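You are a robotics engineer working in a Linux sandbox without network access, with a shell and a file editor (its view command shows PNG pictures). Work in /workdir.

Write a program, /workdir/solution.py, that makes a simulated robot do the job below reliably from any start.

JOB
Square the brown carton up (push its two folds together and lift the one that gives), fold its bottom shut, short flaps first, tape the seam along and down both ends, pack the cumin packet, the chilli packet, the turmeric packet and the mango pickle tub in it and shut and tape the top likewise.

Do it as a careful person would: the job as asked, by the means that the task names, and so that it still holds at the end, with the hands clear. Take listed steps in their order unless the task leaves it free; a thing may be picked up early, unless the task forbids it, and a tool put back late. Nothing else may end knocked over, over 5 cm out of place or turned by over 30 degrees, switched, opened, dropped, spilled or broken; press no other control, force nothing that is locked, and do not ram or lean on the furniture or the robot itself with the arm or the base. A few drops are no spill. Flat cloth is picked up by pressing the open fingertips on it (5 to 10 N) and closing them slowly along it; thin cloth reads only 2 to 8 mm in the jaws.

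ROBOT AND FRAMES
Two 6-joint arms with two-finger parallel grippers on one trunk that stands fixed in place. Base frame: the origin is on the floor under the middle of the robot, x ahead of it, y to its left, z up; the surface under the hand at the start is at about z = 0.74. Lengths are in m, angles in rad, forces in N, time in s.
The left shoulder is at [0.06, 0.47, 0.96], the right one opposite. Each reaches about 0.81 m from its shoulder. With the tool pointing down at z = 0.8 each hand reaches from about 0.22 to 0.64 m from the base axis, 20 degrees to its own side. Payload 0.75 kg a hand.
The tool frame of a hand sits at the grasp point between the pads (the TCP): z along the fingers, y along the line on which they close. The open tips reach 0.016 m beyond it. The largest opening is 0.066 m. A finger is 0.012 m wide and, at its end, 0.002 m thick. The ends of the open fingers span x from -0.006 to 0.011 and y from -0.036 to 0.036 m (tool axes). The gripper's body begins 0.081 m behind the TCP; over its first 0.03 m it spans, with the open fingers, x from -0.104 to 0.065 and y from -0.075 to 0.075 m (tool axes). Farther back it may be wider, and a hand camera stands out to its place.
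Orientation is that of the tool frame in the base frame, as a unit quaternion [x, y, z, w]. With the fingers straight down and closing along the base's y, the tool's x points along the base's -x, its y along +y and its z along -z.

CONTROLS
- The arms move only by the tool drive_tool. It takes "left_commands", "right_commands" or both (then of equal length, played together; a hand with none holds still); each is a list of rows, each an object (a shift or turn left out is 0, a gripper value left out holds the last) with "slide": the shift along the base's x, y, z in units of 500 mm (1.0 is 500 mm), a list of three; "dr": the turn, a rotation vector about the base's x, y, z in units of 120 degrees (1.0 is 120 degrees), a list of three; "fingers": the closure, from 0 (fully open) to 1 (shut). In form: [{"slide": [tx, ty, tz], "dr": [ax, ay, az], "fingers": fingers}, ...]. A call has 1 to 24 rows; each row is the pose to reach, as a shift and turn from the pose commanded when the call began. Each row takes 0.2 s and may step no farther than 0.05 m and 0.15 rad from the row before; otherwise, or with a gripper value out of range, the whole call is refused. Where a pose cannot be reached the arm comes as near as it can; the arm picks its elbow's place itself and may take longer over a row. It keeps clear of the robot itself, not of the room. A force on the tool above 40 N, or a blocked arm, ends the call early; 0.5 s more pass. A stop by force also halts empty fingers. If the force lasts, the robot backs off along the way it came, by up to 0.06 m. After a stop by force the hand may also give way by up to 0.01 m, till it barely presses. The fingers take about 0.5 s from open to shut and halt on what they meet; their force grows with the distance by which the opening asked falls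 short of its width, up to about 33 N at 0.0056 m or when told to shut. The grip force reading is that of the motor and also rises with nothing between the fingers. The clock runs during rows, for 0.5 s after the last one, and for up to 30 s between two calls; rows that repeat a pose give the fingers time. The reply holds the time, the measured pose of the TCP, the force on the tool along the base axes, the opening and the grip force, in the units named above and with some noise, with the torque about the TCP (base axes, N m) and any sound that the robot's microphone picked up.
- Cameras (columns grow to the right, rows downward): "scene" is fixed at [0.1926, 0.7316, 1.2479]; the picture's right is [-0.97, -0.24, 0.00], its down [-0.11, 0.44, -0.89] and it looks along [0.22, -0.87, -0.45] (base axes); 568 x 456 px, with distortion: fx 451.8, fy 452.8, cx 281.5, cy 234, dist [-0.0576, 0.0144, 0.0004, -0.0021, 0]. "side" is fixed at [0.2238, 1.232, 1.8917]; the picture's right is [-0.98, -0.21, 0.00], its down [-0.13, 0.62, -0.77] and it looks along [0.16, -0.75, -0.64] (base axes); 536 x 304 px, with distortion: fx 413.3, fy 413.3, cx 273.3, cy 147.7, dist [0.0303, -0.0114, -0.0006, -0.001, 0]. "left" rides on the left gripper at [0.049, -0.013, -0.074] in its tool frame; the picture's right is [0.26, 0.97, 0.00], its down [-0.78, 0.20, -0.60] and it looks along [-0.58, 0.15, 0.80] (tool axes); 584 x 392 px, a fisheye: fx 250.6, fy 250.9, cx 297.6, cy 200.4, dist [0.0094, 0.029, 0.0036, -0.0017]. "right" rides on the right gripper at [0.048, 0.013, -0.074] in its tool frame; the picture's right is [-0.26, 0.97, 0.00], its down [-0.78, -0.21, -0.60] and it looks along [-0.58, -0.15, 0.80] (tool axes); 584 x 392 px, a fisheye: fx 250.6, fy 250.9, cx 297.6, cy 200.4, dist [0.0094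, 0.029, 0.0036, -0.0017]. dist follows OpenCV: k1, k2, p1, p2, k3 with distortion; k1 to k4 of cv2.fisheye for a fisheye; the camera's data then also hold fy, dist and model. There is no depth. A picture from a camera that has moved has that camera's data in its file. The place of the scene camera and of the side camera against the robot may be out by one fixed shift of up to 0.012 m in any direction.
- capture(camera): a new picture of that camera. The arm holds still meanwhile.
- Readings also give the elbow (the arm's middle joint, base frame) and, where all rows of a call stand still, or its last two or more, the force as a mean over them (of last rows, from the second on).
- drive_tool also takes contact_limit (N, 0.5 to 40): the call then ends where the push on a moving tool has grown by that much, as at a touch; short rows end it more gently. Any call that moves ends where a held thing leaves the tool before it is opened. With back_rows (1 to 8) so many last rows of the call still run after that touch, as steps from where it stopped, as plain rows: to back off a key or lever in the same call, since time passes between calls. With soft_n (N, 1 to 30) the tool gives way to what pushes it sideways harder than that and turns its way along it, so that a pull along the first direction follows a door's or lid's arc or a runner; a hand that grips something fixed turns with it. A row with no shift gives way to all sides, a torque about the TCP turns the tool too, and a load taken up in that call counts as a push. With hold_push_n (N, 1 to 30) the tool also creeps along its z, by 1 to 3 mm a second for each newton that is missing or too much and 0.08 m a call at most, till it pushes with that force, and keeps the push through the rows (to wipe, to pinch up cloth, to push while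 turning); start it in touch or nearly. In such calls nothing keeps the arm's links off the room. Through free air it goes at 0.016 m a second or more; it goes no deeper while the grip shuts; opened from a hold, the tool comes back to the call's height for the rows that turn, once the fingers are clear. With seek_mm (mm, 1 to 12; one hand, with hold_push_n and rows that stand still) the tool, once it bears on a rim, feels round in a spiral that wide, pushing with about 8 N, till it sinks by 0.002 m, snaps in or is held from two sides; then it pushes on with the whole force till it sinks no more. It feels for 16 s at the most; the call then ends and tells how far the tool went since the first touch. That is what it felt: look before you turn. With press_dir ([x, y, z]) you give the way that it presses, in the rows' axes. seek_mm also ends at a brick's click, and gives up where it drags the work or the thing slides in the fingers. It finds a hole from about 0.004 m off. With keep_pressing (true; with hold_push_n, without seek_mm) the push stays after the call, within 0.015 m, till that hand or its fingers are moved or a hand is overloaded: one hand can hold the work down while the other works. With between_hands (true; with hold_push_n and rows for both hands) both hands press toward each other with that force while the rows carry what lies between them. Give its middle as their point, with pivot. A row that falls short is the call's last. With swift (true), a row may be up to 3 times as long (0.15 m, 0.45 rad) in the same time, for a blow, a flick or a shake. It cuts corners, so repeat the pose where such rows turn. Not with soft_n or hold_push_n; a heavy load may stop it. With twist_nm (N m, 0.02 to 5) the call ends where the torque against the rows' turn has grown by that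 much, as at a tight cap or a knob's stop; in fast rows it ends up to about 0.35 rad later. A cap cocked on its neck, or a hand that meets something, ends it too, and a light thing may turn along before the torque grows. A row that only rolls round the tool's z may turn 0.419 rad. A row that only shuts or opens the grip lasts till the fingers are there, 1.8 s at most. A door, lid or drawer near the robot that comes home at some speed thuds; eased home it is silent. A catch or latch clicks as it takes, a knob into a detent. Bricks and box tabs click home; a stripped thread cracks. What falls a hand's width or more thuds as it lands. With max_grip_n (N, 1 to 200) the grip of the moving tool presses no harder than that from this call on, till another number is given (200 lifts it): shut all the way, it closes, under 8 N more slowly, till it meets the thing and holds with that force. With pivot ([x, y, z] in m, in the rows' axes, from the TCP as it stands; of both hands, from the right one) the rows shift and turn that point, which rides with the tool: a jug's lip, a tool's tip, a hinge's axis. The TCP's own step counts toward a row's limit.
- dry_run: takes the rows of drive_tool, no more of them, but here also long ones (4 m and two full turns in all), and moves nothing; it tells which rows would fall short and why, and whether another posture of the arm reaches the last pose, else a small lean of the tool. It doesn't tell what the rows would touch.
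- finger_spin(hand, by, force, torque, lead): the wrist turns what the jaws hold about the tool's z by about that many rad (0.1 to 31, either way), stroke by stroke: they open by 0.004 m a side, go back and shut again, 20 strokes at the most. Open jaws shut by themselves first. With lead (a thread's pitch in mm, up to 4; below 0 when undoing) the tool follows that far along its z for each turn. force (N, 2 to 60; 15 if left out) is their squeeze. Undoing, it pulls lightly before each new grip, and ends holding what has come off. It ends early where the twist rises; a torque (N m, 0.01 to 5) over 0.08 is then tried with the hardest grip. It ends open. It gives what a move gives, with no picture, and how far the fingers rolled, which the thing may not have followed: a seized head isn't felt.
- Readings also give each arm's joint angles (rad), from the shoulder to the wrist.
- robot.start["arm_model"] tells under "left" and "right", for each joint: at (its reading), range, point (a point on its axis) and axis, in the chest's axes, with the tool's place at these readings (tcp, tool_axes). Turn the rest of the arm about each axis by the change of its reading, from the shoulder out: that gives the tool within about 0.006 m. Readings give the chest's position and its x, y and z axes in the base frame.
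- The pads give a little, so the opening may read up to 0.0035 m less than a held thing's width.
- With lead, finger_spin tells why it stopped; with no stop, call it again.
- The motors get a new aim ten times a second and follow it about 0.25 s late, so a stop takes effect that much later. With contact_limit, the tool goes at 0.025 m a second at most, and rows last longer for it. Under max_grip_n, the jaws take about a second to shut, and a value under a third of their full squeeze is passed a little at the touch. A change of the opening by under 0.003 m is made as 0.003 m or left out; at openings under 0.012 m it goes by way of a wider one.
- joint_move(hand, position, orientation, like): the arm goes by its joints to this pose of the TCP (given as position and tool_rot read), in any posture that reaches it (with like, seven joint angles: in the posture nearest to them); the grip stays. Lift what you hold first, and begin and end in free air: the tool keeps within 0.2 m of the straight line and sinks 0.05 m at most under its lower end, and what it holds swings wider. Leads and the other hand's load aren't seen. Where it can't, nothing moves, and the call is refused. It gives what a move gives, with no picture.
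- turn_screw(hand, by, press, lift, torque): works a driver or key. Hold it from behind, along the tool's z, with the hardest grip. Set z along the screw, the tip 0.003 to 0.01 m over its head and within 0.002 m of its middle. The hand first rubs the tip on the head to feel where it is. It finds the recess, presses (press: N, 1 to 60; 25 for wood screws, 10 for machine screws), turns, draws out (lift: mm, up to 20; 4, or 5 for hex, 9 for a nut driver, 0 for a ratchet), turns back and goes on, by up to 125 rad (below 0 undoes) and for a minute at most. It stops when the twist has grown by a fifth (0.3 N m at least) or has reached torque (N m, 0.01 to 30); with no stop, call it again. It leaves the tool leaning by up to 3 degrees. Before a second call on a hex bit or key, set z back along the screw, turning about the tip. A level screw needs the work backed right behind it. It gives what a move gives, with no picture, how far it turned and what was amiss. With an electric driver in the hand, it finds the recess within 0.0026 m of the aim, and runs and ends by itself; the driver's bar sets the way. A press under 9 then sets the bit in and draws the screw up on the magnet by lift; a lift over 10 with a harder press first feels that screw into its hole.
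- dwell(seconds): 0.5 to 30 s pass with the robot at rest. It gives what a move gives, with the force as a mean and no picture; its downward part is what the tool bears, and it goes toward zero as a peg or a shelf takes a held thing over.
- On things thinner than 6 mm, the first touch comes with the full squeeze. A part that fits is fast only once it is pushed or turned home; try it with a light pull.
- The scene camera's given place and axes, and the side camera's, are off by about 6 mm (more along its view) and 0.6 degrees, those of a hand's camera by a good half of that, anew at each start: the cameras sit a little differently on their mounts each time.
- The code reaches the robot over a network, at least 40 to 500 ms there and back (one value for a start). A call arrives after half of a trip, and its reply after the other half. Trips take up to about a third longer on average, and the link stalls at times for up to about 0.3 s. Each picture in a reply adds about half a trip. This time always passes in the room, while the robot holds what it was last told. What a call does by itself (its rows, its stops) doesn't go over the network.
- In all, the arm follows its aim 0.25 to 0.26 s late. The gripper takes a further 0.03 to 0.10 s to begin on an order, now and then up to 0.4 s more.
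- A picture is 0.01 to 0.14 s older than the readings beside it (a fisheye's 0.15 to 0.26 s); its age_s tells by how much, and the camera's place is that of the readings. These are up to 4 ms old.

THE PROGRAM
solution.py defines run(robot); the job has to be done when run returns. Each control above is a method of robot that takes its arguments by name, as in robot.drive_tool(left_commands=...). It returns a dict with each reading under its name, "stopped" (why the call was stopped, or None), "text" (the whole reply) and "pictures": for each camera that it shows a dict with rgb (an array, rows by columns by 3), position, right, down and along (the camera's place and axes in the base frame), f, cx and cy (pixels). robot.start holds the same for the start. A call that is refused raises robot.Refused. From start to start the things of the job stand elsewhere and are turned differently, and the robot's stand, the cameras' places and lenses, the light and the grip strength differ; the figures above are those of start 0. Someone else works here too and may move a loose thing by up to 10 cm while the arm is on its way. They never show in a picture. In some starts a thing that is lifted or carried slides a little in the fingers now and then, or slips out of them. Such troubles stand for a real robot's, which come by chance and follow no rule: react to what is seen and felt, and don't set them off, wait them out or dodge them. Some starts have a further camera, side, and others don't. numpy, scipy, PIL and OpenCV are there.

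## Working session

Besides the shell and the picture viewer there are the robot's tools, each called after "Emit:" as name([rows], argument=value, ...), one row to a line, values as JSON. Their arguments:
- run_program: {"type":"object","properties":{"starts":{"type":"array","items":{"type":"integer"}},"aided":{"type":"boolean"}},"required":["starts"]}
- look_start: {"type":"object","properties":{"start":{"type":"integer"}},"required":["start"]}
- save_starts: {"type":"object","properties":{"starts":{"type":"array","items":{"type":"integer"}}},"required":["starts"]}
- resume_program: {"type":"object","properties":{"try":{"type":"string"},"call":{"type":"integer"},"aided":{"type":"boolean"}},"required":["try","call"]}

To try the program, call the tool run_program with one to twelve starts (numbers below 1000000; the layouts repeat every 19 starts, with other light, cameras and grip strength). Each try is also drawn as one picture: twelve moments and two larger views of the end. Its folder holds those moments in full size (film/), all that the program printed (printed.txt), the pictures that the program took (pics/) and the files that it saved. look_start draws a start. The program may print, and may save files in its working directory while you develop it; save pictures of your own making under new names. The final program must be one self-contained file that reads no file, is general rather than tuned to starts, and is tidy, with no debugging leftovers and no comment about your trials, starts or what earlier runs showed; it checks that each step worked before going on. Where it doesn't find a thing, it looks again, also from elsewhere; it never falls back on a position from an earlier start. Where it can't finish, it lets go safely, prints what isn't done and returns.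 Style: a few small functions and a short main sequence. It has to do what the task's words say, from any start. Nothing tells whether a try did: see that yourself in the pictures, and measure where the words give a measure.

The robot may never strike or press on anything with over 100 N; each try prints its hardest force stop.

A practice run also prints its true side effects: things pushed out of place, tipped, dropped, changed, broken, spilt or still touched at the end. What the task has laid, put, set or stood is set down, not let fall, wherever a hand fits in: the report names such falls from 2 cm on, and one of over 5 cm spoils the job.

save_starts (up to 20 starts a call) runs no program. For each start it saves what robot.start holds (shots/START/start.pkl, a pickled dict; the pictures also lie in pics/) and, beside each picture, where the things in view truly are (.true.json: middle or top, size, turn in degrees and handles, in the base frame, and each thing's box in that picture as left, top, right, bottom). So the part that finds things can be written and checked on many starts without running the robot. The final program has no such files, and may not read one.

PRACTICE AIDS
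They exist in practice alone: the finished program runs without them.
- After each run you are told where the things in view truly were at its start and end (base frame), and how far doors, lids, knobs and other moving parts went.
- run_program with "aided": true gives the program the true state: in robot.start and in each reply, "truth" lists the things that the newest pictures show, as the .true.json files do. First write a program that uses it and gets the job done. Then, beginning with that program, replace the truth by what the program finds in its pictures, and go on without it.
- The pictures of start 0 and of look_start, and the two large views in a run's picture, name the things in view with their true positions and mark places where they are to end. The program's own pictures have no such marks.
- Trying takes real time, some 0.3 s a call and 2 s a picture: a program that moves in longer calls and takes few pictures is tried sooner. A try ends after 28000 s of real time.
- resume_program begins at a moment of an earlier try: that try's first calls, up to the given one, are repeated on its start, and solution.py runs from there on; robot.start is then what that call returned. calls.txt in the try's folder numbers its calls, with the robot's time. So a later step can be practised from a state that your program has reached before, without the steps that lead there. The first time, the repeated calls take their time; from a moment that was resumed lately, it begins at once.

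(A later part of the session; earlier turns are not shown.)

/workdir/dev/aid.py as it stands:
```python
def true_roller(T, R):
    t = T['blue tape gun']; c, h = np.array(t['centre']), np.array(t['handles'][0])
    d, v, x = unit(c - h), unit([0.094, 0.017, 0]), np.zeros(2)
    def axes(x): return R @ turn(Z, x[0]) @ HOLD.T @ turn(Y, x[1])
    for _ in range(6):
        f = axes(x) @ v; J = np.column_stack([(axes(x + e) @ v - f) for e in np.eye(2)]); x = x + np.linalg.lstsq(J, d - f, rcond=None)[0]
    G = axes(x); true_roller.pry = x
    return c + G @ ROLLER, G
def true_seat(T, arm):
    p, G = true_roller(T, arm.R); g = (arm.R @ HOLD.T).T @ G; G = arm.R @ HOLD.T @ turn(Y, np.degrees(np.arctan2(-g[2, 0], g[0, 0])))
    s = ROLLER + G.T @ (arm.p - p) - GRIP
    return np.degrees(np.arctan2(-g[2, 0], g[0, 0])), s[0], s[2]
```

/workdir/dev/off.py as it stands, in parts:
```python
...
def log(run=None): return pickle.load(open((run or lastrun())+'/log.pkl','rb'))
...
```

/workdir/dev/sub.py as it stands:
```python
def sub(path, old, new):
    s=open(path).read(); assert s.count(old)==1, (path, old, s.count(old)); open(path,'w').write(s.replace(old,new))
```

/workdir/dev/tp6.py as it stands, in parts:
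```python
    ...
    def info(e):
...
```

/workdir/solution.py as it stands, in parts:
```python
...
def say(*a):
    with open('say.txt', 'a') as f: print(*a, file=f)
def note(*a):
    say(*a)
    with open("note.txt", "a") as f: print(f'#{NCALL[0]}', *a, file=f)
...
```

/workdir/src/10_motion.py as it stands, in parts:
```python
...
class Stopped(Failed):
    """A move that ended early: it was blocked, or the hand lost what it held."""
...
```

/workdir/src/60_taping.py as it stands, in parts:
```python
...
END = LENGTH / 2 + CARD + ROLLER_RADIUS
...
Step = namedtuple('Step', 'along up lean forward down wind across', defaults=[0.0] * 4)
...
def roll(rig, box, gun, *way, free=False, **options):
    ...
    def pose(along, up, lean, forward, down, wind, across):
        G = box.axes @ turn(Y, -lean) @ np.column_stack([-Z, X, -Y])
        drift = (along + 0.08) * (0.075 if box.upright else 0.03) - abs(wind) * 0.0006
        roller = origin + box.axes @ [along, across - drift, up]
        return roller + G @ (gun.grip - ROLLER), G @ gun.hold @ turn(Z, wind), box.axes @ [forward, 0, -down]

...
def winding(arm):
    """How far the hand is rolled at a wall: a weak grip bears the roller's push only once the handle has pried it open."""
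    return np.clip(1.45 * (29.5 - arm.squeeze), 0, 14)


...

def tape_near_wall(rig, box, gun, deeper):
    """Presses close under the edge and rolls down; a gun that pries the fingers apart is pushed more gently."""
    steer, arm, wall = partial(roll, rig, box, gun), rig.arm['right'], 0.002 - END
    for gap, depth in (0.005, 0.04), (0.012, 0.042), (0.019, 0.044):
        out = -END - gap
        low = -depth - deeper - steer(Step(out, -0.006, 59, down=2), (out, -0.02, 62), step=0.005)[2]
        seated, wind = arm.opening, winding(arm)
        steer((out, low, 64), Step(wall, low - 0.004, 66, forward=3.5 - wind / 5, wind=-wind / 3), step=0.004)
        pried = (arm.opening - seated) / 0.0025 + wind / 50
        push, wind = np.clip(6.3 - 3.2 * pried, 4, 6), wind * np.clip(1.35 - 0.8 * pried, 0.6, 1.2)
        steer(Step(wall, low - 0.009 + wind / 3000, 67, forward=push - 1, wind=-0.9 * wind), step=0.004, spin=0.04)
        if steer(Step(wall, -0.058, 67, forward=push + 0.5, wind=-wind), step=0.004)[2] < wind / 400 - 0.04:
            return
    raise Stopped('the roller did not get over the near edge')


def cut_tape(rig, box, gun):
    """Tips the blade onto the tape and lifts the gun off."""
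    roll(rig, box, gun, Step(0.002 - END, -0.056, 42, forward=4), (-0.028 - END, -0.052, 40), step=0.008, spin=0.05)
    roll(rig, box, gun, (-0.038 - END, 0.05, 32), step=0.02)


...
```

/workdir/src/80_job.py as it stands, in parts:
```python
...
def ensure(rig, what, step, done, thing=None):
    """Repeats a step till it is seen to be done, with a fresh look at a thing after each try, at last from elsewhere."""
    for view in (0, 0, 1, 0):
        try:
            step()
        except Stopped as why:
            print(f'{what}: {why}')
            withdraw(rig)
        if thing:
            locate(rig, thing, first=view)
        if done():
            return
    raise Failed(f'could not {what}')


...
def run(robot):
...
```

```bash
cd /workdir && python3 dev/tp5.py 080 2>&1 | cut -c1-230 | grep "^262\|^281\|^256\|^248"; grep "^#76[5-9]\|^#77[0-2]" runs/080_start262/say.txt | cut -c1-220; grep -c "snap" runs/080*/note.txt; grep -h "NOT FOUND\|EXC" runs/080*/note.txt | cut -c1-140
```

```text
248 #153B G21 (1,3,-17 l-6)rr (3,12,-16 l-3) (-4,17,-5 l-1) (-21,19,4 l-6) (-27,24,6 l-6) (-22,20,13 l-4) (-71,-5,0 l3)rr
248 #493T G21 (0,5,-20 l-6)rr (2,13,-18 l-2) (-16,23,-1 l-4) (-23,22,2 l-4) (-70,-8,-0 l3)rr
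256 #155B G20 (-3,1,-8 l-8)rr (-5,3,-7 l-4) (-25,10,1 l-6) (-26,5,5 l-5) (-73,-4,0 l3)rr
256 #468T G20 (-6,1,-6 l-9)rr (-7,0,-6 l-4) (-29,8,2 l-6) (-22,0,8 l-4) (-69,-8,0 l3)rr
262 #158B G22 (-1,-1,-16 l-6)rr (1,14,-18 l-2) (-8,18,-3 l-3) (-21,20,2 l-5) (-20,19,7 l-4) (-70,-6,0 l3)rr
262 #212B G22 (0,6,-14 l-6)rr (3,6,-16 l-3) (-10,11,-3 l-2) (-23,12,3 l-6) (-18,12,11 l-4) (-69,-4,-1 l3)rr
262 #266B G22 (-1,6,-11 l-7)rr (1,8,-14 l-3) (-11,12,-2 l-2) (-23,10,6 l-5) (-72,-4,1 l2)rr
262 #318B G22 (1,6,-18 l-6)rr (3,8,-18 l-3) (-8,14,-4 l-2) (-21,15,2 l-5) (-16,14,12 l-3) (-68,-3,0 l3)rr
262 #616T G22 (1,-5,-22 l-6)rr (1,-1,-15 l-3) (-8,6,-4 l-2) (-25,7,3 l-6) (-24,6,8 l-5) (-68,-12,-1 l2)rr
262 #707T G22 (1,-4,-18 l-6)rr (1,-2,-12 l-3) (-10,3,-1 l-2) (-22,1,7 l-4) (-74,-13,-0 l2)rr
262 #759T G22 (1,-11,-20 l-5)rr (0,-1,-15 l-3) (-10,6,-1 l-3) (-28,9,3 l-7) (-22,4,9 l-5) (-69,-14,0 l3)r
281 #155B G21 (-0,-2,-16 l-7)rr (2,4,-16 l-3) (-6,9,-6 l-2) (-25,13,2 l-6) (-21,9,7 l-4) (-68,-5,0 l3)rr
281 #454T G21 (2,-3,-18 l-7)rr (1,-1,-14 l-3) (-10,4,-1 l-2) (-20,0,7 l-4) (-69,-9,0 l3)rr
#765 1511s tape_far_edge R[456,-16,1046] e[4,-4,2] 1d F[10,8,5] o22 C[365,-58,792] 158 90   rip 
#767 1513s hold_edge L[313,43,887] e[0,-1,-1] 1d F[2,0,-6] o66 C[365,-58,792] 158 90   
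#768 1515s hold_edge L[420,77,891] e[2,1,0] 1d F[-10,6,1] o0 C[365,-58,792] 158 90   
#769 1517s hold_edge L[420,77,861] e[-1,0,0] 1d F[-4,6,20] o0 C[365,-58,792] 158 90   
#771 1527s tape_along R[166,121,987] e[-2,-2,-3] 1d F[2,-14,-3] o22 C[365,-58,792] 158 90   snap, rip, rip, rip rip 
#772 1530s tape_near_wall R[146,130,955] e[1,-2,6] 2d F[4,-15,-2] o22 C[365,-58,792] 158 90   
runs/080_start248/note.txt:2
runs/080_start256/note.txt:2
runs/080_start262/note.txt:13
runs/080_start271/note.txt:2
runs/080_start274/note.txt:2
runs/080_start275/note.txt:2
runs/080_start281/note.txt:2
runs/080_start282/note.txt:2
#243 mango NOT FOUND [0.66, 0.6] [580,-140,-1] vs expected [0,0,0] err [2,4,75]   
#343 mango NOT FOUND [0.7, 0.47] [580,-147,0] vs expected [0,0,0] err [2,-3,76]   
#346 mango NOT FOUND [0.71, 0.57] [580,-147,0] vs expected [0,0,0] err [2,-3,76]   
#34 tape NOT FOUND [0.48, 0.44] [450,0,0] vs expected [0,0,0] err [31,267,0]   
#791 EXC Failed('could not tape the seam') ['steps', 'tape_top', 'tape', 'ensure']
#34 tape NOT FOUND [0.51, 0.68] [450,0,0] vs expected [0,0,0]    
#34 tape NOT FOUND [0.52, 0.79] [450,0,0] vs expected [0,0,0] err [20,256,7]   
```

```bash
cd /workdir && cat > dev/tp7.py <<'E'
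exec(open('/workdir/dev/tp6.py').read().split("    I=[info")[0] + '''
    I=[info(e) for e in L]
    for k,(push,read,true,a) in enumerate(I):
        if push[0]>0.5 and abs(I[k-1][0]).max()<0.1 and abs(I[k-2][0][2]+5)<0.1:
            j0=max(j for j in range(k) if I[j][0][2]<-9 and I[j][1][0]>0)
            print(run[-3:],L[k]['n'],'T' if L[k]['n']>400 else 'B',f"G{a['squeeze']:.0f}",' '.join(f"{I[j][2][0]*1000:.0f}:{I[j][2][1]*1000:+.0f}({I[j][1][1]*1000:+.0f})" if I[j][2] is not None else '?' for j in [j0-4,j0-1,*range(j0,k+3)]))
''')
E
python3 dev/tp7.py 080; echo; python3 dev/tp7.py 074 | grep " T "
```

```text
248 168 B G21 116:+17(-2) 98:+20(-3) 49:-5(-4) -117:+1(-2) -127:+3(-0) -121:-1(+1) -121:+2(+5) -122:-5(+6)
248 506 T G21 120:+5(+7) 97:+22(-11) 50:-8(-9) -119:-1(-0) -127:+4(+4) -120:+4(+6) -122:+6(+10) -123:-4(+13)
256 168 B G21 117:+1(+18) 94:+5(-5) 47:-4(-4) -118:-4(-1) -128:-2(+1) -120:-5(+1) -120:-3(+4) -121:-8(+5)
256 481 T G20 114:+1(+9) 98:+0(-12) 51:-8(-9) -113:-1(+2) -123:+0(+4) -120:+1(+6) -121:+4(+9) -122:-3(+9)
262 172 B G23 121:+14(-1) 100:+19(-5) 50:-6(-2) -111:-0(+0) -121:+2(+2) -120:+6(+3) -120:+8(+4) -121:+7(+5)
262 226 B G22 123:+6(-1) 102:+12(-3) 51:-4(-2) -107:-5(-0) -121:+1(+2) -121:+0(+3) -121:-3(+5) -122:-7(+5)
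262 279 B G22 119:+6(+13) 97:+10(-5) 48:-4(-3) -112:-1(-1) -121:+1(+1) -121:-1(+1) -121:-1(+4) -122:-8(+3)
262 332 B G22 123:+8(-2) 104:+14(-2) 52:-3(-3) -111:+0(-1) -121:+5(+1) -122:+4(+1) -121:+2(+4) -123:-3(+4)
262 630 T G23 121:-1(-8) 96:+6(-12) 52:-12(-9) -113:-0(-0) -122:+2(+3) -121:+1(+4) -121:-0(+6) -122:-6(+8)
262 720 T G22 121:-4(+5) 98:+1(-10) 46:-13(-9) -114:+0(+2) -122:+4(+4) -122:+2(+6) -121:-0(+10) -123:-10(+11)
262 773 T G22 120:-1(-8) 98:+4(-12) 51:-14(-10) -112:-4(-0) -121:-1(+3) -121:-1(+6) -123:-4(+7) -122:-11(+9)
271 168 B G29 122:+6(-0) 98:+5(-6) 51:-3(-3) -121:-2(-2) -129:+0(+1) -121:+1(+0) -121:+4(+1) -121:+5(+0)
271 475 T G29 121:+5(-7) 95:+9(-12) 50:-4(-9) -115:-1(+2) -124:+3(+6) -120:+4(+5) -121:+4(+7) -121:+5(+8)
274 168 B G30 120:-3(+0) 101:-3(-4) 48:-3(-3) -115:-3(-2) -122:-1(-1) -120:-0(+1) -121:+0(+3) -122:+1(+2)
274 466 T G30 120:-4(-9) 99:-2(-13) 52:-13(-11) -115:-4(-1) -123:-2(+2) -121:+1(+3) -122:+1(+2) -122:+4(+5)
275 168 B G30 120:-9(-1) 95:-8(-6) 47:-5(-4) -119:-6(-4) -126:-2(-1) -120:-0(+0) -120:-3(-0) -120:-2(+0)
275 466 T G29 120:-7(-7) 97:-8(-12) 50:-10(-10) -117:-6(+0) -124:-1(+5) -122:+2(+4) -121:+1(+5) -122:-1(+6)
281 169 B G21 122:+4(-1) 99:+9(-6) 52:-5(-3) -112:-1(-1) -122:-1(-3) -121:+3(+1) -121:-1(+4) -121:-8(+5)
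281 467 T G21 122:-3(+5) 100:+0(-12) 51:-9(-9) -114:-1(-0) -123:+2(+4) -121:+2(+7) -122:-4(+9) -124:-13(+11)
282 172 B G22 120:-4(+10) 94:+7(-6) 46:-3(-5) -118:-1(-2) -128:+1(+0) -121:+2(+1) -122:+4(+6) -121:+3(+5)
282 503 T G22 120:-2(+3) 96:+2(-12) 51:-8(-9) -116:-3(-1) -125:+0(+1) -121:+4(+2) -121:+7(+6) -122:-8(+5)

248 524 T G21 135:-2(-14) 92:+9(-7) 50:-0(-6) -118:-0(+2) -126:+4(+7) -122:+5(+9) -123:-9(+13) -174:-5(+8)
248 589 T G21 120:-3(+7) 87:+19(-7) 51:+13(-6) -117:-4(+2) -126:+1(+5) -122:-1(+6) -123:-19(+10) -178:-6(+8)
248 636 T G21 133:-6(-18) 93:+22(-7) 52:+24(-6) -118:-3(+0) -127:-0(+3) -123:-2(+5) -123:-21(+8) -179:-11(+8)
249 442 T G32 133:-12(-17) 95:+2(-8) 54:-3(-10) -113:-2(-2) -122:+0(+1) -122:+3(+3) -122:+2(+3) -157:+4(+4)
251 439 T G30 134:-11(-17) 94:+1(-7) 53:+1(-9) -113:-2(+1) -121:+0(+4) -121:+3(+5) -121:+4(+3) -162:+10(+6)
251 486 T G30 131:-12(-15) 95:-5(-7) 54:-6(-9) -112:-2(+1) -121:-1(+5) -120:+3(+6) -121:+7(+5) -159:+11(+8)
252 519 T G34 136:-12(-14) 99:-4(-9) 55:-6(-9) -110:+1(+3) -121:+4(+7) -121:+5(+4) -120:+7(+7) -160:+15(+8)
253 462 T G33 138:-6(-15) 95:-1(-11) 55:-2(-10) -118:-2(-2) -125:+3(+3) -121:+4(+2) -122:+6(+4) -160:+7(+3)
254 481 T G32 133:-11(-16) 89:+4(-6) 53:+2(-8) -116:-0(+1) -123:+4(+4) -121:+6(+4) -120:+7(+5) -159:+7(+5)
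255 442 T G34 136:-8(-16) 93:+1(-8) 53:-4(-10) -116:-7(-3) -126:-0(+2) -121:+1(+3) -120:-2(+2) -157:+4(+4)
256 473 T G20 136:-11(-18) 107:+2(-6) 52:-5(-6) -114:-4(+1) -122:-0(+5) -124:-2(+6) -122:-11(+10) -169:+0(+8)
256 520 T G20 133:-9(-14) 91:+2(-6) 53:-8(-8) -114:-2(+1) -124:+2(+4) -121:+6(+6) -121:+5(+11) -178:+2(+6)
257 462 T G33 134:-5(-16) 91:+2(-8) 49:+4(-9) -114:+3(+2) -121:+6(+5) -121:+11(+6) -120:+11(+6) -160:+16(+8)
258 452 T G33 135:-8(-17) 91:+4(-7) 48:+3(-9) -117:+6(+2) -126:+13(+9) -120:+10(+6) -121:+12(+8) -157:+15(+9)
```

```bash
cd /workdir && python3 - <<'E'
exec(open('dev/sub.py').read())
sub('src/60_taping.py', '''        drift = (along + 0.08) * (0.075 if box.upright else 0.03) - abs(wind) * 0.0006
        roller = origin + box.axes @ [along, across - drift, up]
''', '''        drift = np.interp(along, [-END, 0.04, END - 0.02], [-0.003, 0.002, 0.015 if box.upright else 0.006])
        roller = origin + box.axes @ [along, across - drift + abs(wind) * 0.0006, up]
''')
src = open('src/60_taping.py').read()
a, b = src.index('def tape_near_wall'), src.index('def cut_tape')
src = src[:a] + '''def press_near_wall(steer, arm, out, low):
    """Touches the wall and rolls down it. A gun that pries the fingers apart sinks: it is raised and pushed more gently."""
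    seated, wind, wall = arm.opening, winding(arm), 0.002 - END
    touch = partial(Step, wall, lean=66, forward=3.5 - wind / 5, wind=-wind / 3)
    reached = steer((out, low, 64), touch(low - 0.004), step=0.004)[2]
    sunk = 10 * max(arm.opening - seated, 0)
    low += np.clip(sunk - reached - 0.022, 0, min(sunk, 0.01))
    pried = sunk / 0.025 + wind / 50
    push, wind = np.clip(6.3 - 3.2 * pried, 4, 6), wind * np.clip(1.35 - 0.8 * pried, 0.6, 1.2)
    steer(touch(low - 0.004), Step(wall, low - 0.009 + wind / 3000, 67, push - 1, wind=-0.9 * wind), step=0.004, spin=0.04)
    return steer(Step(wall, -0.058, 67, forward=push + 0.5, wind=-wind), step=0.004)[2] < wind / 400 - 0.04


def tape_near_wall(rig, box, gun, deeper):
    """Takes the roller round the near edge, more widely if it catches there, and presses the tape on close under it."""
    steer = partial(roll, rig, box, gun)
    for out, depth in (-END - 0.005, 0.04), (-END - 0.012, 0.042), (-END - 0.019, 0.044):
        reached = steer(Step(out, -0.006, 59, down=2), (out, -0.02, 62), step=0.005)[2]
        if press_near_wall(steer, rig.arm['right'], out, -depth - deeper - reached):
            return
    raise Stopped('the roller did not get over the near edge')


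''' + src[b:]
open('src/60_taping.py', 'w').write(src)
sub('src/80_job.py', "for view in (0, 0, 1, 0):", "for view in (0, 0, 1, 0, 1, 0):")
E
echo "def trial(job): steps(job, 2, 2)" > dev/g2.py; cat dev/x3b.py | head -5; cat dev/g1.py; ./mk.sh -r 080_start262 137 dev/x3.py dev/g2.py; grep -n "^13[4-9] \|^14[0-1] " runs/080_start262/calls.txt; python3 - <<'E'
import pickle
exec(open('/workdir/dev/off.py').read())
L=log('/workdir/runs/080_start262')
print([(e['n'],e['name'],e['o'].get('time_s')) for e in L if 133<e['n']<142])
E
```

```text
_sight = sight_gun
def sight_gun(rig, gun):
    SC.clear(); ok = _sight(rig, gun); _state(rig); t = ''
    if TRUTH.get('blue tape gun', {}).get('n', -1) >= NCALL[0] - 1:
        d, a, b = true_seat(TRUTH, rig.arm['right']); tip = gun.hold.T @ (ROLLER - gun.grip) - (turn(Y, -d) @ HOLD).T @ (ROLLER - GRIP - [a, 0, b])
def trial(job): steps(job, 0, 2)
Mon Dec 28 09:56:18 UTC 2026
134:134 255.3 s drive_tool
135:135 258.6 s drive_tool
136:136 258.9 s capture
137:137 259.2 s capture
138:138 263.7 s drive_tool
139:139 263.9 s capture
140:140 264.2 s capture
141:141 267.7 s drive_tool
[(134, 'drive_tool', 255.3), (135, 'drive_tool', 258.6), (136, 'capture', None), (137, 'capture', None), (138, 'drive_tool', 263.7), (139, 'capture', None), (140, 'capture', None), (141, 'drive_tool', 267.7)]
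```

Emit:
resume_program(try="080_start262", call=135, aided=true)

```text
start 262: the program ran to its end; ended at 382 s after 59 calls; force stops 0; side effects: none; picture: runs/081_start262/film.png
truly, at the start (base frame, m): brown carton middle [0.385, 0.07, 0.742], turned -90.0 degrees; cumin packet middle [0.559, 0.14, 0.758], turned 179.0 degrees; brown carton inside top [0.34, 0.07, 0.818], turned -90.0 degrees; chilli packet middle [0.585, 0.037, 0.758], turned -89.0 degrees; turmeric packet middle [0.606, -0.046, 0.758], turned 90.0 degrees; mango pickle tub middle [0.642, -0.193, 0.774], turned 93.0 degrees; brown carton back wall middle [0.385, -0.08, 0.751], turned to 178.0 degrees (shut 90.0, open 0.0); brown carton back bottom flap middle [0.296, -0.08, 0.751], turned to 0.0 degrees (shut 90.0, open 0.0); brown carton left bottom flap middle [0.3, 0.1, 0.748], turned to 0.0 degrees (shut 90.0, open 0.0); brown carton left wall middle [0.385, 0.1, 0.748], turned to 2.0 degrees (shut 90.0, open 0.0); brown carton front bottom flap middle [0.296, 0.07, 0.742], turned to 0.0 degrees (shut 90.0, open 0.0); brown carton back top flap middle [0.474, -0.08, 0.751], turned to 0.0 degrees (shut 90.0, open 0.0); brown carton right top flap middle [0.47, -0.11, 0.744], turned to -0.0 degrees (shut 90.0, open 0.0); blue tape gun middle [0.419, -0.267, 0.769], turned 0.0 degrees; brown carton left top flap middle [0.47, 0.1, 0.748], turned to 0.0 degrees (shut 90.0, open 0.0); brown carton front top flap middle [0.474, 0.07, 0.742], turned to 0.0 degrees (shut 90.0, open 0.0)
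truly, at the end (base frame, m): brown carton middle [0.351, 0.08, 0.866], turned 162.0 degrees; cumin packet middle [0.559, 0.14, 0.758], turned 179.0 degrees; brown carton inside top [0.327, 0.007, 0.911], turned 162.0 degrees; chilli packet middle [0.585, 0.037, 0.758], turned -89.0 degrees; turmeric packet middle [0.606, -0.046, 0.758], turned 90.0 degrees; mango pickle tub middle [0.642, -0.193, 0.774], turned 93.0 degrees; brown carton left bottom flap middle [0.393, -0.014, 0.913], turned to 90.0 degrees (shut 90.0, open 0.0); brown carton left wall middle [0.429, -0.026, 0.866], turned to 89.8 degrees (shut 90.0, open 0.0); brown carton right wall middle [0.225, 0.039, 0.866], turned to 89.8 degrees (shut 90.0, open 0.0); brown carton right bottom flap middle [0.262, 0.028, 0.913], turned to 90.0 degrees (shut 90.0, open 0.0); brown carton back bottom flap middle [0.315, -0.03, 0.917], turned to 90.2 degrees (shut 90.0, open 0.0); brown carton back wall middle [0.303, -0.066, 0.866], turned to 90.2 degrees (shut 90.0, open 0.0); brown carton left top flap middle [0.429, -0.026, 0.782], turned to 0.0 degrees (shut 90.0, open 0.0); brown carton front bottom flap middle [0.339, 0.043, 0.917], turned to 90.3 degrees (shut 90.0, open 0.0); brown carton right top flap middle [0.226, 0.04, 0.782], turned to 0.0 degrees (shut 90.0, open 0.0); brown carton back top flap middle [0.304, -0.066, 0.778], turned to 1.1 degrees (shut 90.0, open 0.0)
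truly, parts that move: brown carton back wall turns from 90 (shut) to 0 (open) degrees: 178 at the start, 45 to 178 on the way, 90.2 at the end; brown carton back bottom flap turns from 90 (shut) to 0 (open) degrees: 0 at the start, -1.2 to 90.3 on the way, 90.2 at the end; brown carton left bottom flap turns from 90 (shut) to 0 (open) degrees: 0 at the start, 0 to 132.8 on the way, 90 at the end; brown carton left wall turns from 90 (shut) to 0 (open) degrees: 2 at the start, 2 to 135 on the way, 89.8 at the end; brown carton front bottom flap turns from 90 (shut) to 0 (open) degrees: 0 at the start, -0.8 to 90.3 on the way, 90.3 at the end; brown carton back top flap turns from 90 (shut) to 0 (open) degrees: 0 at the start, 0 to 2.2 on the way, 1.1 at the end; brown carton right top flap turns from 90 (shut) to 0 (open) degrees: -0 at the start, -0 to -0 on the way, 0 at the end; brown carton left top flap turns from 90 (shut) to 0 (open) degrees: 0 at the start, 0 to 0 on the way, 0 at the end
```

```bash
cd /workdir; grep -h "tape_\|press_\|SIGHT\|is_taped\|are_taped\|cut_tape" runs/081_start262/note.txt | cut -c1-120; python3 dev/tp6.py 081; python3 dev/tp7.py 081
```

```text
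#155 SIGHT 0.88 seen [1,1,0] true [2,-2,2] roller err [-3,0,5]
#158 tape_far_wall  rip, rip 
#163 SIGHT 0.94 seen [7,-4,-1] true [8,-7,-2] roller err [-3,0,4]
#164 tape_far_edge  rip, rip 
#165 SIGHT 0.89 seen [5,-1,-1] true [6,-6,-2] roller err [-5,0,4]
#170 tape_along  rip, rip, rip rip, rip 
#173 press_near_wall  rip 
#174 press_near_wall  rip 
#175 cut_tape  snap 
#180 SIGHT 0.91 seen [10,-7,-1] true [10,-10,-2] roller err [-2,0,1]
#193 seam_is_taped True
#196 ends_are_taped True
262 172 G22 hang 21.9 o+0.0 r-5 t-5 | o+0.0 r-17 t-18 | o+1.0 r-19 t-29 | o+2.6 r-3 t-28
262 172 B G22 120:+15(+1) 97:+16(-5) 51:-2(+0) -112:+2(+1) -122:+4(+2) -120:+9(+3) -121:+10(+6) -121:+7(+7)
```

```bash
cd /workdir && cat src/[0-8]*.py > solution.py && cp solution.py tmp/final.py && cp solution.py tmp/clean_082.py && python3 dev/lint.py 130; python3 -m py_compile solution.py; grep -c "note(\|say(" solution.py
```

```text
long fit 26
long square_up 26
unused arg found outlines
1664 lines; [(120, 41), (130, 0), (135, 0), (140, 0)]
0
```

Emit:
run_program(starts=[283,284,285,286,287,288,289,290,291,292,293,294], aided=false)

```text
start 283: the program ran to its end; ended at 978 s after 512 calls; force stops 0; side effects: none; picture: runs/082_start283/film.png
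truly, at the start (base frame, m): brown carton middle [0.385, 0.07, 0.742], turned -90.0 degrees; cumin packet middle [0.606, 0.12, 0.758], turned 168.0 degrees; brown carton inside top [0.34, 0.07, 0.818], turned -90.0 degrees; chilli packet middle [0.585, 0.037, 0.758], turned -89.0 degrees; turmeric packet middle [0.585, -0.047, 0.758], turned -93.0 degrees; mango pickle tub middle [0.641, -0.127, 0.774], turned -22.0 degrees; brown carton left wall middle [0.385, 0.1, 0.748], turned to 2.0 degrees (shut 90.0, open 0.0); brown carton left bottom flap middle [0.3, 0.1, 0.748], turned to 0.0 degrees (shut 90.0, open 0.0); mister bottle middle [0.34, -0.788, 0.81], turned -90.0 degrees; brown carton left top flap middle [0.47, 0.1, 0.748], turned to 0.0 degrees (shut 90.0, open 0.0); brown carton front bottom flap middle [0.296, 0.07, 0.742], turned to 0.0 degrees (shut 90.0, open 0.0); brown carton front top flap middle [0.474, 0.07, 0.742], turned to 0.0 degrees (shut 90.0, open 0.0); mister pump middle [0.359, -0.935, 0.817], turned -90.0 degrees; mister board middle [0.325, -0.85, 0.786], turned -90.0 degrees; brown carton back wall middle [0.385, -0.08, 0.751], turned to 178.0 degrees (shut 90.0, open 0.0); brown carton back bottom flap middle [0.296, -0.08, 0.751], turned to 0.0 degrees (shut 90.0, open 0.0)
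truly, at the end (base frame, m): brown carton middle [0.375, -0.057, 0.792], turned 158.0 degrees; cumin packet middle [0.441, -0.033, 0.765], turned 160.0 degrees; brown carton inside top [0.404, 0.014, 0.748], turned 158.0 degrees; chilli packet middle [0.316, 0.016, 0.765], turned 162.0 degrees; turmeric packet middle [0.383, -0.006, 0.764], turned 153.0 degrees; mango pickle tub middle [0.415, 0.056, 0.777], turned 17.0 degrees; blue tape gun middle [0.419, -0.271, 0.769], turned -3.0 degrees; brown carton right top flap middle [0.337, 0.042, 0.839], turned to 90.0 degrees (shut 90.0, open 0.0); brown carton back top flap middle [0.412, 0.052, 0.843], turned to 90.3 degrees (shut 90.0, open 0.0); brown carton front top flap middle [0.389, -0.022, 0.843], turned to 90.2 degrees (shut 90.0, open 0.0); brown carton right wall middle [0.301, 0.055, 0.792], turned to 87.4 degrees (shut 90.0, open 0.0); brown carton back wall middle [0.426, 0.088, 0.792], turned to 92.6 degrees (shut 90.0, open 0.0); brown carton left top flap middle [0.464, -0.012, 0.839], turned to 90.0 degrees (shut 90.0, open 0.0); brown carton back bottom flap middle [0.412, 0.052, 0.742], turned to 90.0 degrees (shut 90.0, open 0.0); duster middle [0.483, -0.534, 0.76], its own corners [[0.441, -0.571, 0.744], [0.397, -0.514, 0.756], [0.572, -0.511, 0.744], [0.546, -0.57, 0.745]], 24% lying open; brown carton front bottom flap middle [0.389, -0.022, 0.742], turned to 90.0 degrees (shut 90.0, open 0.0)
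truly, parts that move: brown carton left wall turns from 90 (shut) to 0 (open) degrees: 2 at the start, 2 to 135 on the way, 87.4 at the end; brown carton left bottom flap turns from 90 (shut) to 0 (open) degrees: 0 at the start, 0 to 129.3 on the way, 89.7 at the end; brown carton left top flap turns from 90 (shut) to 0 (open) degrees: 0 at the start, 0 to 130.8 on the way, 90 at the end; brown carton front bottom flap turns from 90 (shut) to 0 (open) degrees: 0 at the start, -1.7 to 90.3 on the way, 90 at the end; brown carton front top flap turns from 90 (shut) to 0 (open) degrees: 0 at the start, -1.5 to 90.3 on the way, 90.2 at the end; brown carton back wall turns from 90 (shut) to 0 (open) degrees: 178 at the start, 45 to 178 on the way, 92.6 at the end; brown carton back bottom flap turns from 90 (shut) to 0 (open) degrees: 0 at the start, -0.8 to 90.3 on the way, 90 at the end; brown carton right bottom flap turns from 90 (shut) to 0 (open) degrees: -0 at the start, -0 to 133.3 on the way, 89.7 at the end

start 284: the program ran to its end; ended at 1138 s after 516 calls; force stops 0; side effects: none; picture: runs/082_start284/film.png
truly, at the start (base frame, m): brown carton middle [0.385, 0.02, 0.742], turned -90.0 degrees; cumin packet middle [0.578, 0.107, 0.758], turned -21.0 degrees; brown carton inside top [0.34, 0.02, 0.818], turned -90.0 degrees; chilli packet middle [0.585, -0.013, 0.758], turned -89.0 degrees; turmeric packet middle [0.555, -0.17, 0.758], turned -172.0 degrees; mango pickle tub middle [0.634, -0.178, 0.774], turned -35.0 degrees; brown carton left bottom flap middle [0.3, 0.05, 0.748], turned to 0.0 degrees (shut 90.0, open 0.0); brown carton left wall middle [0.385, 0.05, 0.748], turned to 2.0 degrees (shut 90.0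, open 0.0); brown carton front bottom flap middle [0.296, 0.02, 0.742], turned to 0.0 degrees (shut 90.0, open 0.0); brown carton left top flap middle [0.47, 0.05, 0.748], turned to 0.0 degrees (shut 90.0, open 0.0); brown carton front top flap middle [0.474, 0.02, 0.742], turned to 0.0 degrees (shut 90.0, open 0.0); brown carton back bottom flap middle [0.296, -0.13, 0.751], turned to 0.0 degrees (shut 90.0, open 0.0); brown carton right bottom flap middle [0.3, -0.16, 0.744], turned to -0.0 degrees (shut 90.0, open 0.0); brown carton back wall middle [0.385, -0.13, 0.751], turned to 178.0 degrees (shut 90.0, open 0.0); brown carton right wall middle [0.385, -0.16, 0.744], turned to 2.0 degrees (shut 90.0, open 0.0); blue tape gun middle [0.419, -0.317, 0.769], turned 0.0 degrees
truly, at the end (base frame, m): brown carton middle [0.363, -0.059, 0.792], turned 156.0 degrees; cumin packet middle [0.45, -0.048, 0.765], turned -28.0 degrees; brown carton inside top [0.394, 0.011, 0.748], turned 156.0 degrees; chilli packet middle [0.329, 0.006, 0.765], turned 158.0 degrees; turmeric packet middle [0.389, -0.021, 0.763], turned -25.0 degrees; mango pickle tub middle [0.41, 0.054, 0.777], turned 9.0 degrees; blue tape gun middle [0.419, -0.317, 0.769], turned -5.0 degrees; brown carton right top flap middle [0.331, 0.041, 0.839], turned to 90.0 degrees (shut 90.0, open 0.0); brown carton back top flap middle [0.407, 0.048, 0.843], turned to 90.3 degrees (shut 90.0, open 0.0); brown carton right wall middle [0.296, 0.056, 0.792], turned to 88.6 degrees (shut 90.0, open 0.0); brown carton front top flap middle [0.378, -0.024, 0.843], turned to 90.2 degrees (shut 90.0, open 0.0); brown carton back wall middle [0.423, 0.083, 0.792], turned to 91.4 degrees (shut 90.0, open 0.0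); brown carton left top flap middle [0.455, -0.017, 0.839], turned to 90.0 degrees (shut 90.0, open 0.0); brown carton right bottom flap middle [0.331, 0.041, 0.745], turned to 89.7 degrees (shut 90.0, open 0.0); brown carton back bottom flap middle [0.407, 0.048, 0.742], turned to 90.0 degrees (shut 90.0, open 0.0); brown carton left wall middle [0.49, -0.032, 0.792], turned to 88.6 degrees (shut 90.0, open 0.0)
truly, parts that move: brown carton left bottom flap turns from 90 (shut) to 0 (open) degrees: 0 at the start, 0 to 131.9 on the way, 89.7 at the end; brown carton left wall turns from 90 (shut) to 0 (open) degrees: 2 at the start, 2 to 135 on the way, 88.6 at the end; brown carton front bottom flap turns from 90 (shut) to 0 (open) degrees: 0 at the start, -1.7 to 90.3 on the way, 90 at the end; brown carton left top flap turns from 90 (shut) to 0 (open) degrees: 0 at the start, 0 to 129.1 on the way, 90 at the end; brown carton front top flap turns from 90 (shut) to 0 (open) degrees: 0 at the start, -1.7 to 90.3 on the way, 90.2 at the end; brown carton back bottom flap turns from 90 (shut) to 0 (open) degrees: 0 at the start, -0.4 to 90.3 on the way, 90 at the end; brown carton right bottom flap turns from 90 (shut) to 0 (open) degrees: -0 at the start, -0 to 131.2 on the way, 89.7 at the end; brown carton back wall turns from 90 (shut) to 0 (open) degrees: 178 at the start, 45 to 178 on the way, 91.4 at the end
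fold the first long flap: stopped in row 6 (right hand): the arm was blocked; the commanded pose is now the measured one

start 285: the program ran to its end; ended at 902 s after 492 calls; force stops 0; side effects: none; picture: runs/082_start285/film.png
truly, at the start (base frame, m): brown carton middle [0.335, 0.06, 0.742], turned -80.0 degrees; cumin packet middle [0.507, 0.164, 0.758], turned 101.0 degrees; brown carton inside top [0.292, 0.052, 0.818], turned -80.0 degrees; chilli packet middle [0.576, 0.049, 0.758], turned -79.0 degrees; turmeric packet middle [0.562, -0.057, 0.758], turned -89.0 degrees; mango pickle tub middle [0.591, -0.137, 0.774], turned -7.0 degrees; brown carton back wall middle [0.361, -0.088, 0.751], turned to 178.0 degrees (shut 90.0, open 0.0); brown carton back bottom flap middle [0.274, -0.103, 0.751], turned to 0.0 degrees (shut 90.0, open 0.0); brown carton back top flap middle [0.449, -0.072, 0.751], turned to 0.0 degrees (shut 90.0, open 0.0); brown carton left top flap middle [0.414, 0.104, 0.748], turned to 0.0 degrees (shut 90.0, open 0.0); brown carton left wall middle [0.33, 0.089, 0.748], turned to 2.0 degrees (shut 90.0, open 0.0); brown carton front bottom flap middle [0.248, 0.044, 0.742], turned to 0.0 degrees (shut 90.0, open 0.0); brown carton front top flap middle [0.423, 0.075, 0.742], turned to 0.0 degrees (shut 90.0, open 0.0); blue tape gun middle [0.434, -0.271, 0.769], turned 0.0 degrees; brown carton left bottom flap middle [0.247, 0.075, 0.748], turned to 0.0 degrees (shut 90.0, open 0.0)
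truly, at the end (base frame, m): brown carton middle [0.363, -0.059, 0.792], turned 158.0 degrees; cumin packet middle [0.441, -0.034, 0.765], turned -21.0 degrees; brown carton inside top [0.392, 0.012, 0.748], turned 158.0 degrees; chilli packet middle [0.316, 0.013, 0.765], turned 168.0 degrees; turmeric packet middle [0.377, -0.016, 0.761], turned 157.0 degrees; mango pickle tub middle [0.409, 0.057, 0.777], turned 28.0 degrees; blue tape gun middle [0.438, -0.273, 0.769], turned 2.0 degrees; brown carton right top flap middle [0.328, 0.04, 0.839], turned to 90.0 degrees (shut 90.0, open 0.0); brown carton back top flap middle [0.405, 0.049, 0.843], turned to 90.3 degrees (shut 90.0, open 0.0); brown carton front top flap middle [0.378, -0.023, 0.843], turned to 90.2 degrees (shut 90.0, open 0.0); brown carton back wall middle [0.419, 0.085, 0.792], turned to 91.2 degrees (shut 90.0, open 0.0); brown carton right wall middle [0.292, 0.054, 0.792], turned to 88.8 degrees (shut 90.0, open 0.0); brown carton left top flap middle [0.454, -0.014, 0.839], turned to 90.0 degrees (shut 90.0, open 0.0); duster middle [0.483, -0.534, 0.76], its own corners [[0.441, -0.571, 0.744], [0.397, -0.514, 0.756], [0.572, -0.511, 0.744], [0.546, -0.57, 0.745]], 24% lying open; brown carton back bottom flap middle [0.405, 0.049, 0.742], turned to 90.0 degrees (shut 90.0, open 0.0); brown carton left wall middle [0.49, -0.028, 0.792], turned to 88.8 degrees (shut 90.0, open 0.0)
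truly, parts that move: brown carton back wall turns from 90 (shut) to 0 (open) degrees: 178 at the start, 45 to 178 on the way, 91.2 at the end; brown carton back bottom flap turns from 90 (shut) to 0 (open) degrees: 0 at the start, -0.9 to 90.3 on the way, 90 at the end; brown carton back top flap turns from 90 (shut) to 0 (open) degrees: 0 at the start, -0.7 to 90.3 on the way, 90.3 at the end; brown carton left top flap turns from 90 (shut) to 0 (open) degrees: 0 at the start, -0.1 to 132.5 on the way, 90 at the end; brown carton left wall turns from 90 (shut) to 0 (open) degrees: 2 at the start, 2 to 135 on the way, 88.8 at the end; brown carton front bottom flap turns from 90 (shut) to 0 (open) degrees: 0 at the start, -1.4 to 90.3 on the way, 90 at the end; brown carton front top flap turns from 90 (shut) to 0 (open) degrees: 0 at the start, -2 to 90.3 on the way, 90.2 at the end; brown carton left bottom flap turns from 90 (shut) to 0 (open) degrees: 0 at the start, 0 to 131.5 on the way, 89.7 at the end

start 286: the program ran to its end; ended at 942 s after 524 calls; force stops 1, the hardest at 40 N; side effects: none; picture: runs/082_start286/film.png
truly, at the start (base frame, m): brown carton middle [0.385, 0.07, 0.742], turned -90.0 degrees; cumin packet middle [0.585, 0.12, 0.758], turned -87.0 degrees; brown carton inside top [0.34, 0.07, 0.818], turned -90.0 degrees; chilli packet middle [0.585, 0.037, 0.758], turned -89.0 degrees; turmeric packet middle [0.585, -0.047, 0.758], turned -93.0 degrees; mango pickle tub middle [0.578, -0.144, 0.774], turned -76.0 degrees; mister bottle middle [0.34, -0.788, 0.81], turned -90.0 degrees; mister pump middle [0.36, -0.935, 0.817], turned -90.0 degrees; mister board middle [0.325, -0.85, 0.786],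 turned -90.0 degrees; orange tray middle [0.535, -0.85, 0.757], turned -90.0 degrees; duster middle [0.483, -0.534, 0.76], its own corners [[0.441, -0.571, 0.744], [0.398, -0.513, 0.756], [0.572, -0.51, 0.744], [0.546, -0.57, 0.745]], 24% lying open; coriander pot middle [0.435, -1.025, 0.767], turned 90.0 degrees; salt pot middle [0.355, -1.025, 0.767], turned 90.0 degrees; brown carton left bottom flap middle [0.3, 0.1, 0.748], turned to 0.0 degrees (shut 90.0, open 0.0); cumin pot middle [0.515, -1.025, 0.767], turned 90.0 degrees; brown carton left wall middle [0.385, 0.1, 0.748], turned to 2.0 degrees (shut 90.0, open 0.0)
truly, at the end (base frame, m): brown carton middle [0.372, -0.06, 0.792], turned 157.0 degrees; cumin packet middle [0.436, -0.037, 0.765], turned 156.0 degrees; brown carton inside top [0.402, 0.01, 0.748], turned 157.0 degrees; chilli packet middle [0.316, 0.013, 0.765], turned 162.0 degrees; turmeric packet middle [0.377, -0.013, 0.763], turned 159.0 degrees; mango pickle tub middle [0.414, 0.055, 0.777], turned -37.0 degrees; blue tape gun middle [0.419, -0.268, 0.769], turned 1.0 degrees; brown carton right top flap middle [0.337, 0.039, 0.839], turned to 90.0 degrees (shut 90.0, open 0.0); brown carton back top flap middle [0.413, 0.048, 0.843], turned to 90.3 degrees (shut 90.0, open 0.0); brown carton front top flap middle [0.387, -0.025, 0.843], turned to 90.3 degrees (shut 90.0, open 0.0); brown carton right wall middle [0.301, 0.053, 0.792], turned to 88.2 degrees (shut 90.0, open 0.0); brown carton back wall middle [0.427, 0.083, 0.792], turned to 91.8 degrees (shut 90.0, open 0.0); brown carton left top flap middle [0.463, -0.016, 0.839], turned to 90.0 degrees (shut 90.0, open 0.0); brown carton back bottom flap middle [0.413, 0.048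, 0.742], turned to 90.0 degrees (shut 90.0, open 0.0); brown carton front bottom flap middle [0.387, -0.025, 0.742], turned to 90.0 degrees (shut 90.0, open 0.0); duster middle [0.483, -0.534, 0.76], its own corners [[0.441, -0.571, 0.744], [0.398, -0.513, 0.756], [0.572, -0.51, 0.744], [0.546, -0.57, 0.745]], 24% lying open
truly, parts that move: brown carton left bottom flap turns from 90 (shut) to 0 (open) degrees: 0 at the start, 0 to 132.3 on the way, 89.7 at the end; brown carton left wall turns from 90 (shut) to 0 (open) degrees: 2 at the start, 2 to 135 on the way, 88.2 at the end; brown carton back bottom flap turns from 90 (shut) to 0 (open) degrees: 0 at the start, -0.5 to 90.3 on the way, 90 at the end; brown carton right bottom flap turns from 90 (shut) to 0 (open) degrees: -0 at the start, -0 to 133.4 on the way, 89.7 at the end; brown carton front bottom flap turns from 90 (shut) to 0 (open) degrees: 0 at the start, -1.9 to 90.3 on the way, 90 at the end; brown carton back wall turns from 90 (shut) to 0 (open) degrees: 178 at the start, 45 to 178 on the way, 91.8 at the end; brown carton back top flap turns from 90 (shut) to 0 (open) degrees: 0 at the start, -4.5 to 90.3 on the way, 90.3 at the end; brown carton front top flap turns from 90 (shut) to 0 (open) degrees: 0 at the start, -2.5 to 90.3 on the way, 90.3 at the end
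slide the flat carton: stopped in row 2 (right hand): the force on the tool passed its limit at 40 N (the readings are from after the stop); the commanded pose is now the measured one
pack the mango pickle tub: the mango pickle tub slipped

start 287: the program ran to its end; ended at 982 s after 499 calls; force stops 0; side effects: none; picture: runs/082_start287/film.png
truly, at the start (base frame, m): brown carton middle [0.385, 0.12, 0.742], turned -90.0 degrees; cumin packet middle [0.584, 0.186, 0.758], turned 34.0 degrees; brown carton inside top [0.34, 0.12, 0.818], turned -90.0 degrees; chilli packet middle [0.585, 0.087, 0.758], turned -89.0 degrees; turmeric packet middle [0.568, 0.004, 0.758], turned -170.0 degrees; mango pickle tub middle [0.563, -0.098, 0.774], turned 163.0 degrees; mister bottle middle [0.34, -0.738, 0.81], turned -90.0 degrees; brown carton left wall middle [0.385, 0.15, 0.748], turned to 2.0 degrees (shut 90.0, open 0.0); mister pump middle [0.359, -0.885, 0.817], turned -90.0 degrees; brown carton left top flap middle [0.47, 0.15, 0.748], turned to 0.0 degrees (shut 90.0, open 0.0); brown carton left bottom flap middle [0.3, 0.15, 0.748], turned to 0.0 degrees (shut 90.0, open 0.0); brown carton front top flap middle [0.474, 0.12, 0.742], turned to 0.0 degrees (shut 90.0, open 0.0); mister board middle [0.325, -0.8, 0.786], turned -90.0 degrees; brown carton front bottom flap middle [0.296, 0.12, 0.742], turned to 0.0 degrees (shut 90.0, open 0.0); duster middle [0.483, -0.484, 0.76], its own corners [[0.441, -0.521, 0.744], [0.397, -0.464, 0.756], [0.572, -0.461, 0.744], [0.546, -0.52, 0.745]], 24% lying open; orange tray middle [0.535, -0.8, 0.757], turned -90.0 degrees
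truly, at the end (base frame, m): brown carton middle [0.372, -0.052, 0.792], turned 155.0 degrees; cumin packet middle [0.445, -0.03, 0.765], turned -21.0 degrees; brown carton inside top [0.404, 0.018, 0.748], turned 155.0 degrees; chilli packet middle [0.321, 0.02, 0.765], turned 155.0 degrees; turmeric packet middle [0.383, -0.008, 0.761], turned 157.0 degrees; mango pickle tub middle [0.419, 0.061, 0.777], turned -171.0 degrees; blue tape gun middle [0.42, -0.223, 0.769], turned -2.0 degrees; brown carton right top flap middle [0.339, 0.049, 0.839], turned to 90.0 degrees (shut 90.0, open 0.0); brown carton back top flap middle [0.414, 0.056, 0.843], turned to 90.3 degrees (shut 90.0, open 0.0); brown carton right wall middle [0.304, 0.064, 0.792], turned to 87.4 degrees (shut 90.0, open 0.0); brown carton back wall middle [0.43, 0.09, 0.792], turned to 92.6 degrees (shut 90.0, open 0.0); brown carton front top flap middle [0.388, -0.017, 0.843], turned to 90.3 degrees (shut 90.0, open 0.0); duster middle [0.483, -0.484, 0.76], its own corners [[0.441, -0.521, 0.744], [0.397, -0.464, 0.756], [0.572, -0.461, 0.744], [0.546, -0.52, 0.745]], 24% lying open; brown carton left top flap middle [0.463, -0.011, 0.839], turned to 90.0 degrees (shut 90.0, open 0.0); brown carton back bottom flap middle [0.414, 0.056, 0.742], turned to 90.0 degrees (shut 90.0, open 0.0); brown carton left wall middle [0.498, -0.025, 0.792], turned to 87.4 degrees (shut 90.0, open 0.0)
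truly, parts that move: brown carton left wall turns from 90 (shut) to 0 (open) degrees: 2 at the start, 2 to 135 on the way, 87.4 at the end; brown carton left top flap turns from 90 (shut) to 0 (open) degrees: 0 at the start, 0 to 129.1 on the way, 90 at the end; brown carton left bottom flap turns from 90 (shut) to 0 (open) degrees: 0 at the start, 0 to 128.9 on the way, 89.7 at the end; brown carton front top flap turns from 90 (shut) to 0 (open) degrees: 0 at the start, -2 to 90.3 on the way, 90.3 at the end; brown carton front bottom flap turns from 90 (shut) to 0 (open) degrees: 0 at the start, -0.7 to 90.3 on the way, 90 at the end; brown carton back bottom flap turns from 90 (shut) to 0 (open) degrees: 0 at the start, -0.9 to 90.3 on the way, 90 at the end; brown carton right bottom flap turns from 90 (shut) to 0 (open) degrees: -0 at the start, -0 to 133.2 on the way, 89.7 at the end; brown carton back wall turns from 90 (shut) to 0 (open) degrees: 178 at the start, 45 to 178 on the way, 92.6 at the end
pack the chilli packet: the chilli packet is not where it was

start 288: the program ran to its end; ended at 1008 s after 536 calls; force stops 0; side effects: none; picture: runs/082_start288/film.png
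truly, at the start (base frame, m): brown carton middle [0.395, 0.065, 0.742], turned -116.0 degrees; cumin packet middle [0.609, 0.124, 0.758], turned -64.0 degrees; brown carton inside top [0.354, 0.084, 0.818], turned -116.0 degrees; chilli packet middle [0.612, 0.04, 0.758], turned -90.0 degrees; turmeric packet middle [0.612, -0.037, 0.758], turned -84.0 degrees; mango pickle tub middle [0.64, -0.13, 0.774], turned 52.0 degrees; brown carton left bottom flap middle [0.331, 0.129, 0.748], turned to 0.0 degrees (shut 90.0, open 0.0); brown carton back wall middle [0.329, -0.07, 0.751], turned to 178.0 degrees (shut 90.0, open 0.0); brown carton right wall middle [0.316, -0.098, 0.744], turned to 2.0 degrees (shut 90.0, open 0.0); brown carton back top flap middle [0.409, -0.109, 0.751], turned to 0.0 degrees (shut 90.0, open 0.0); brown carton front bottom flap middle [0.315, 0.103, 0.742], turned to 0.0 degrees (shut 90.0, open 0.0); brown carton right top flap middle [0.393, -0.134, 0.744], turned to -0.0 degrees (shut 90.0, open 0.0); brown carton left wall middle [0.408, 0.092, 0.748], turned to 2.0 degrees (shut 90.0, open 0.0); brown carton back bottom flap middle [0.249, -0.032, 0.751], turned to 0.0 degrees (shut 90.0, open 0.0); brown carton right bottom flap middle [0.24, -0.06, 0.744], turned to -0.0 degrees (shut 90.0, open 0.0); blue tape gun middle [0.421, -0.26, 0.769], turned 4.0 degrees
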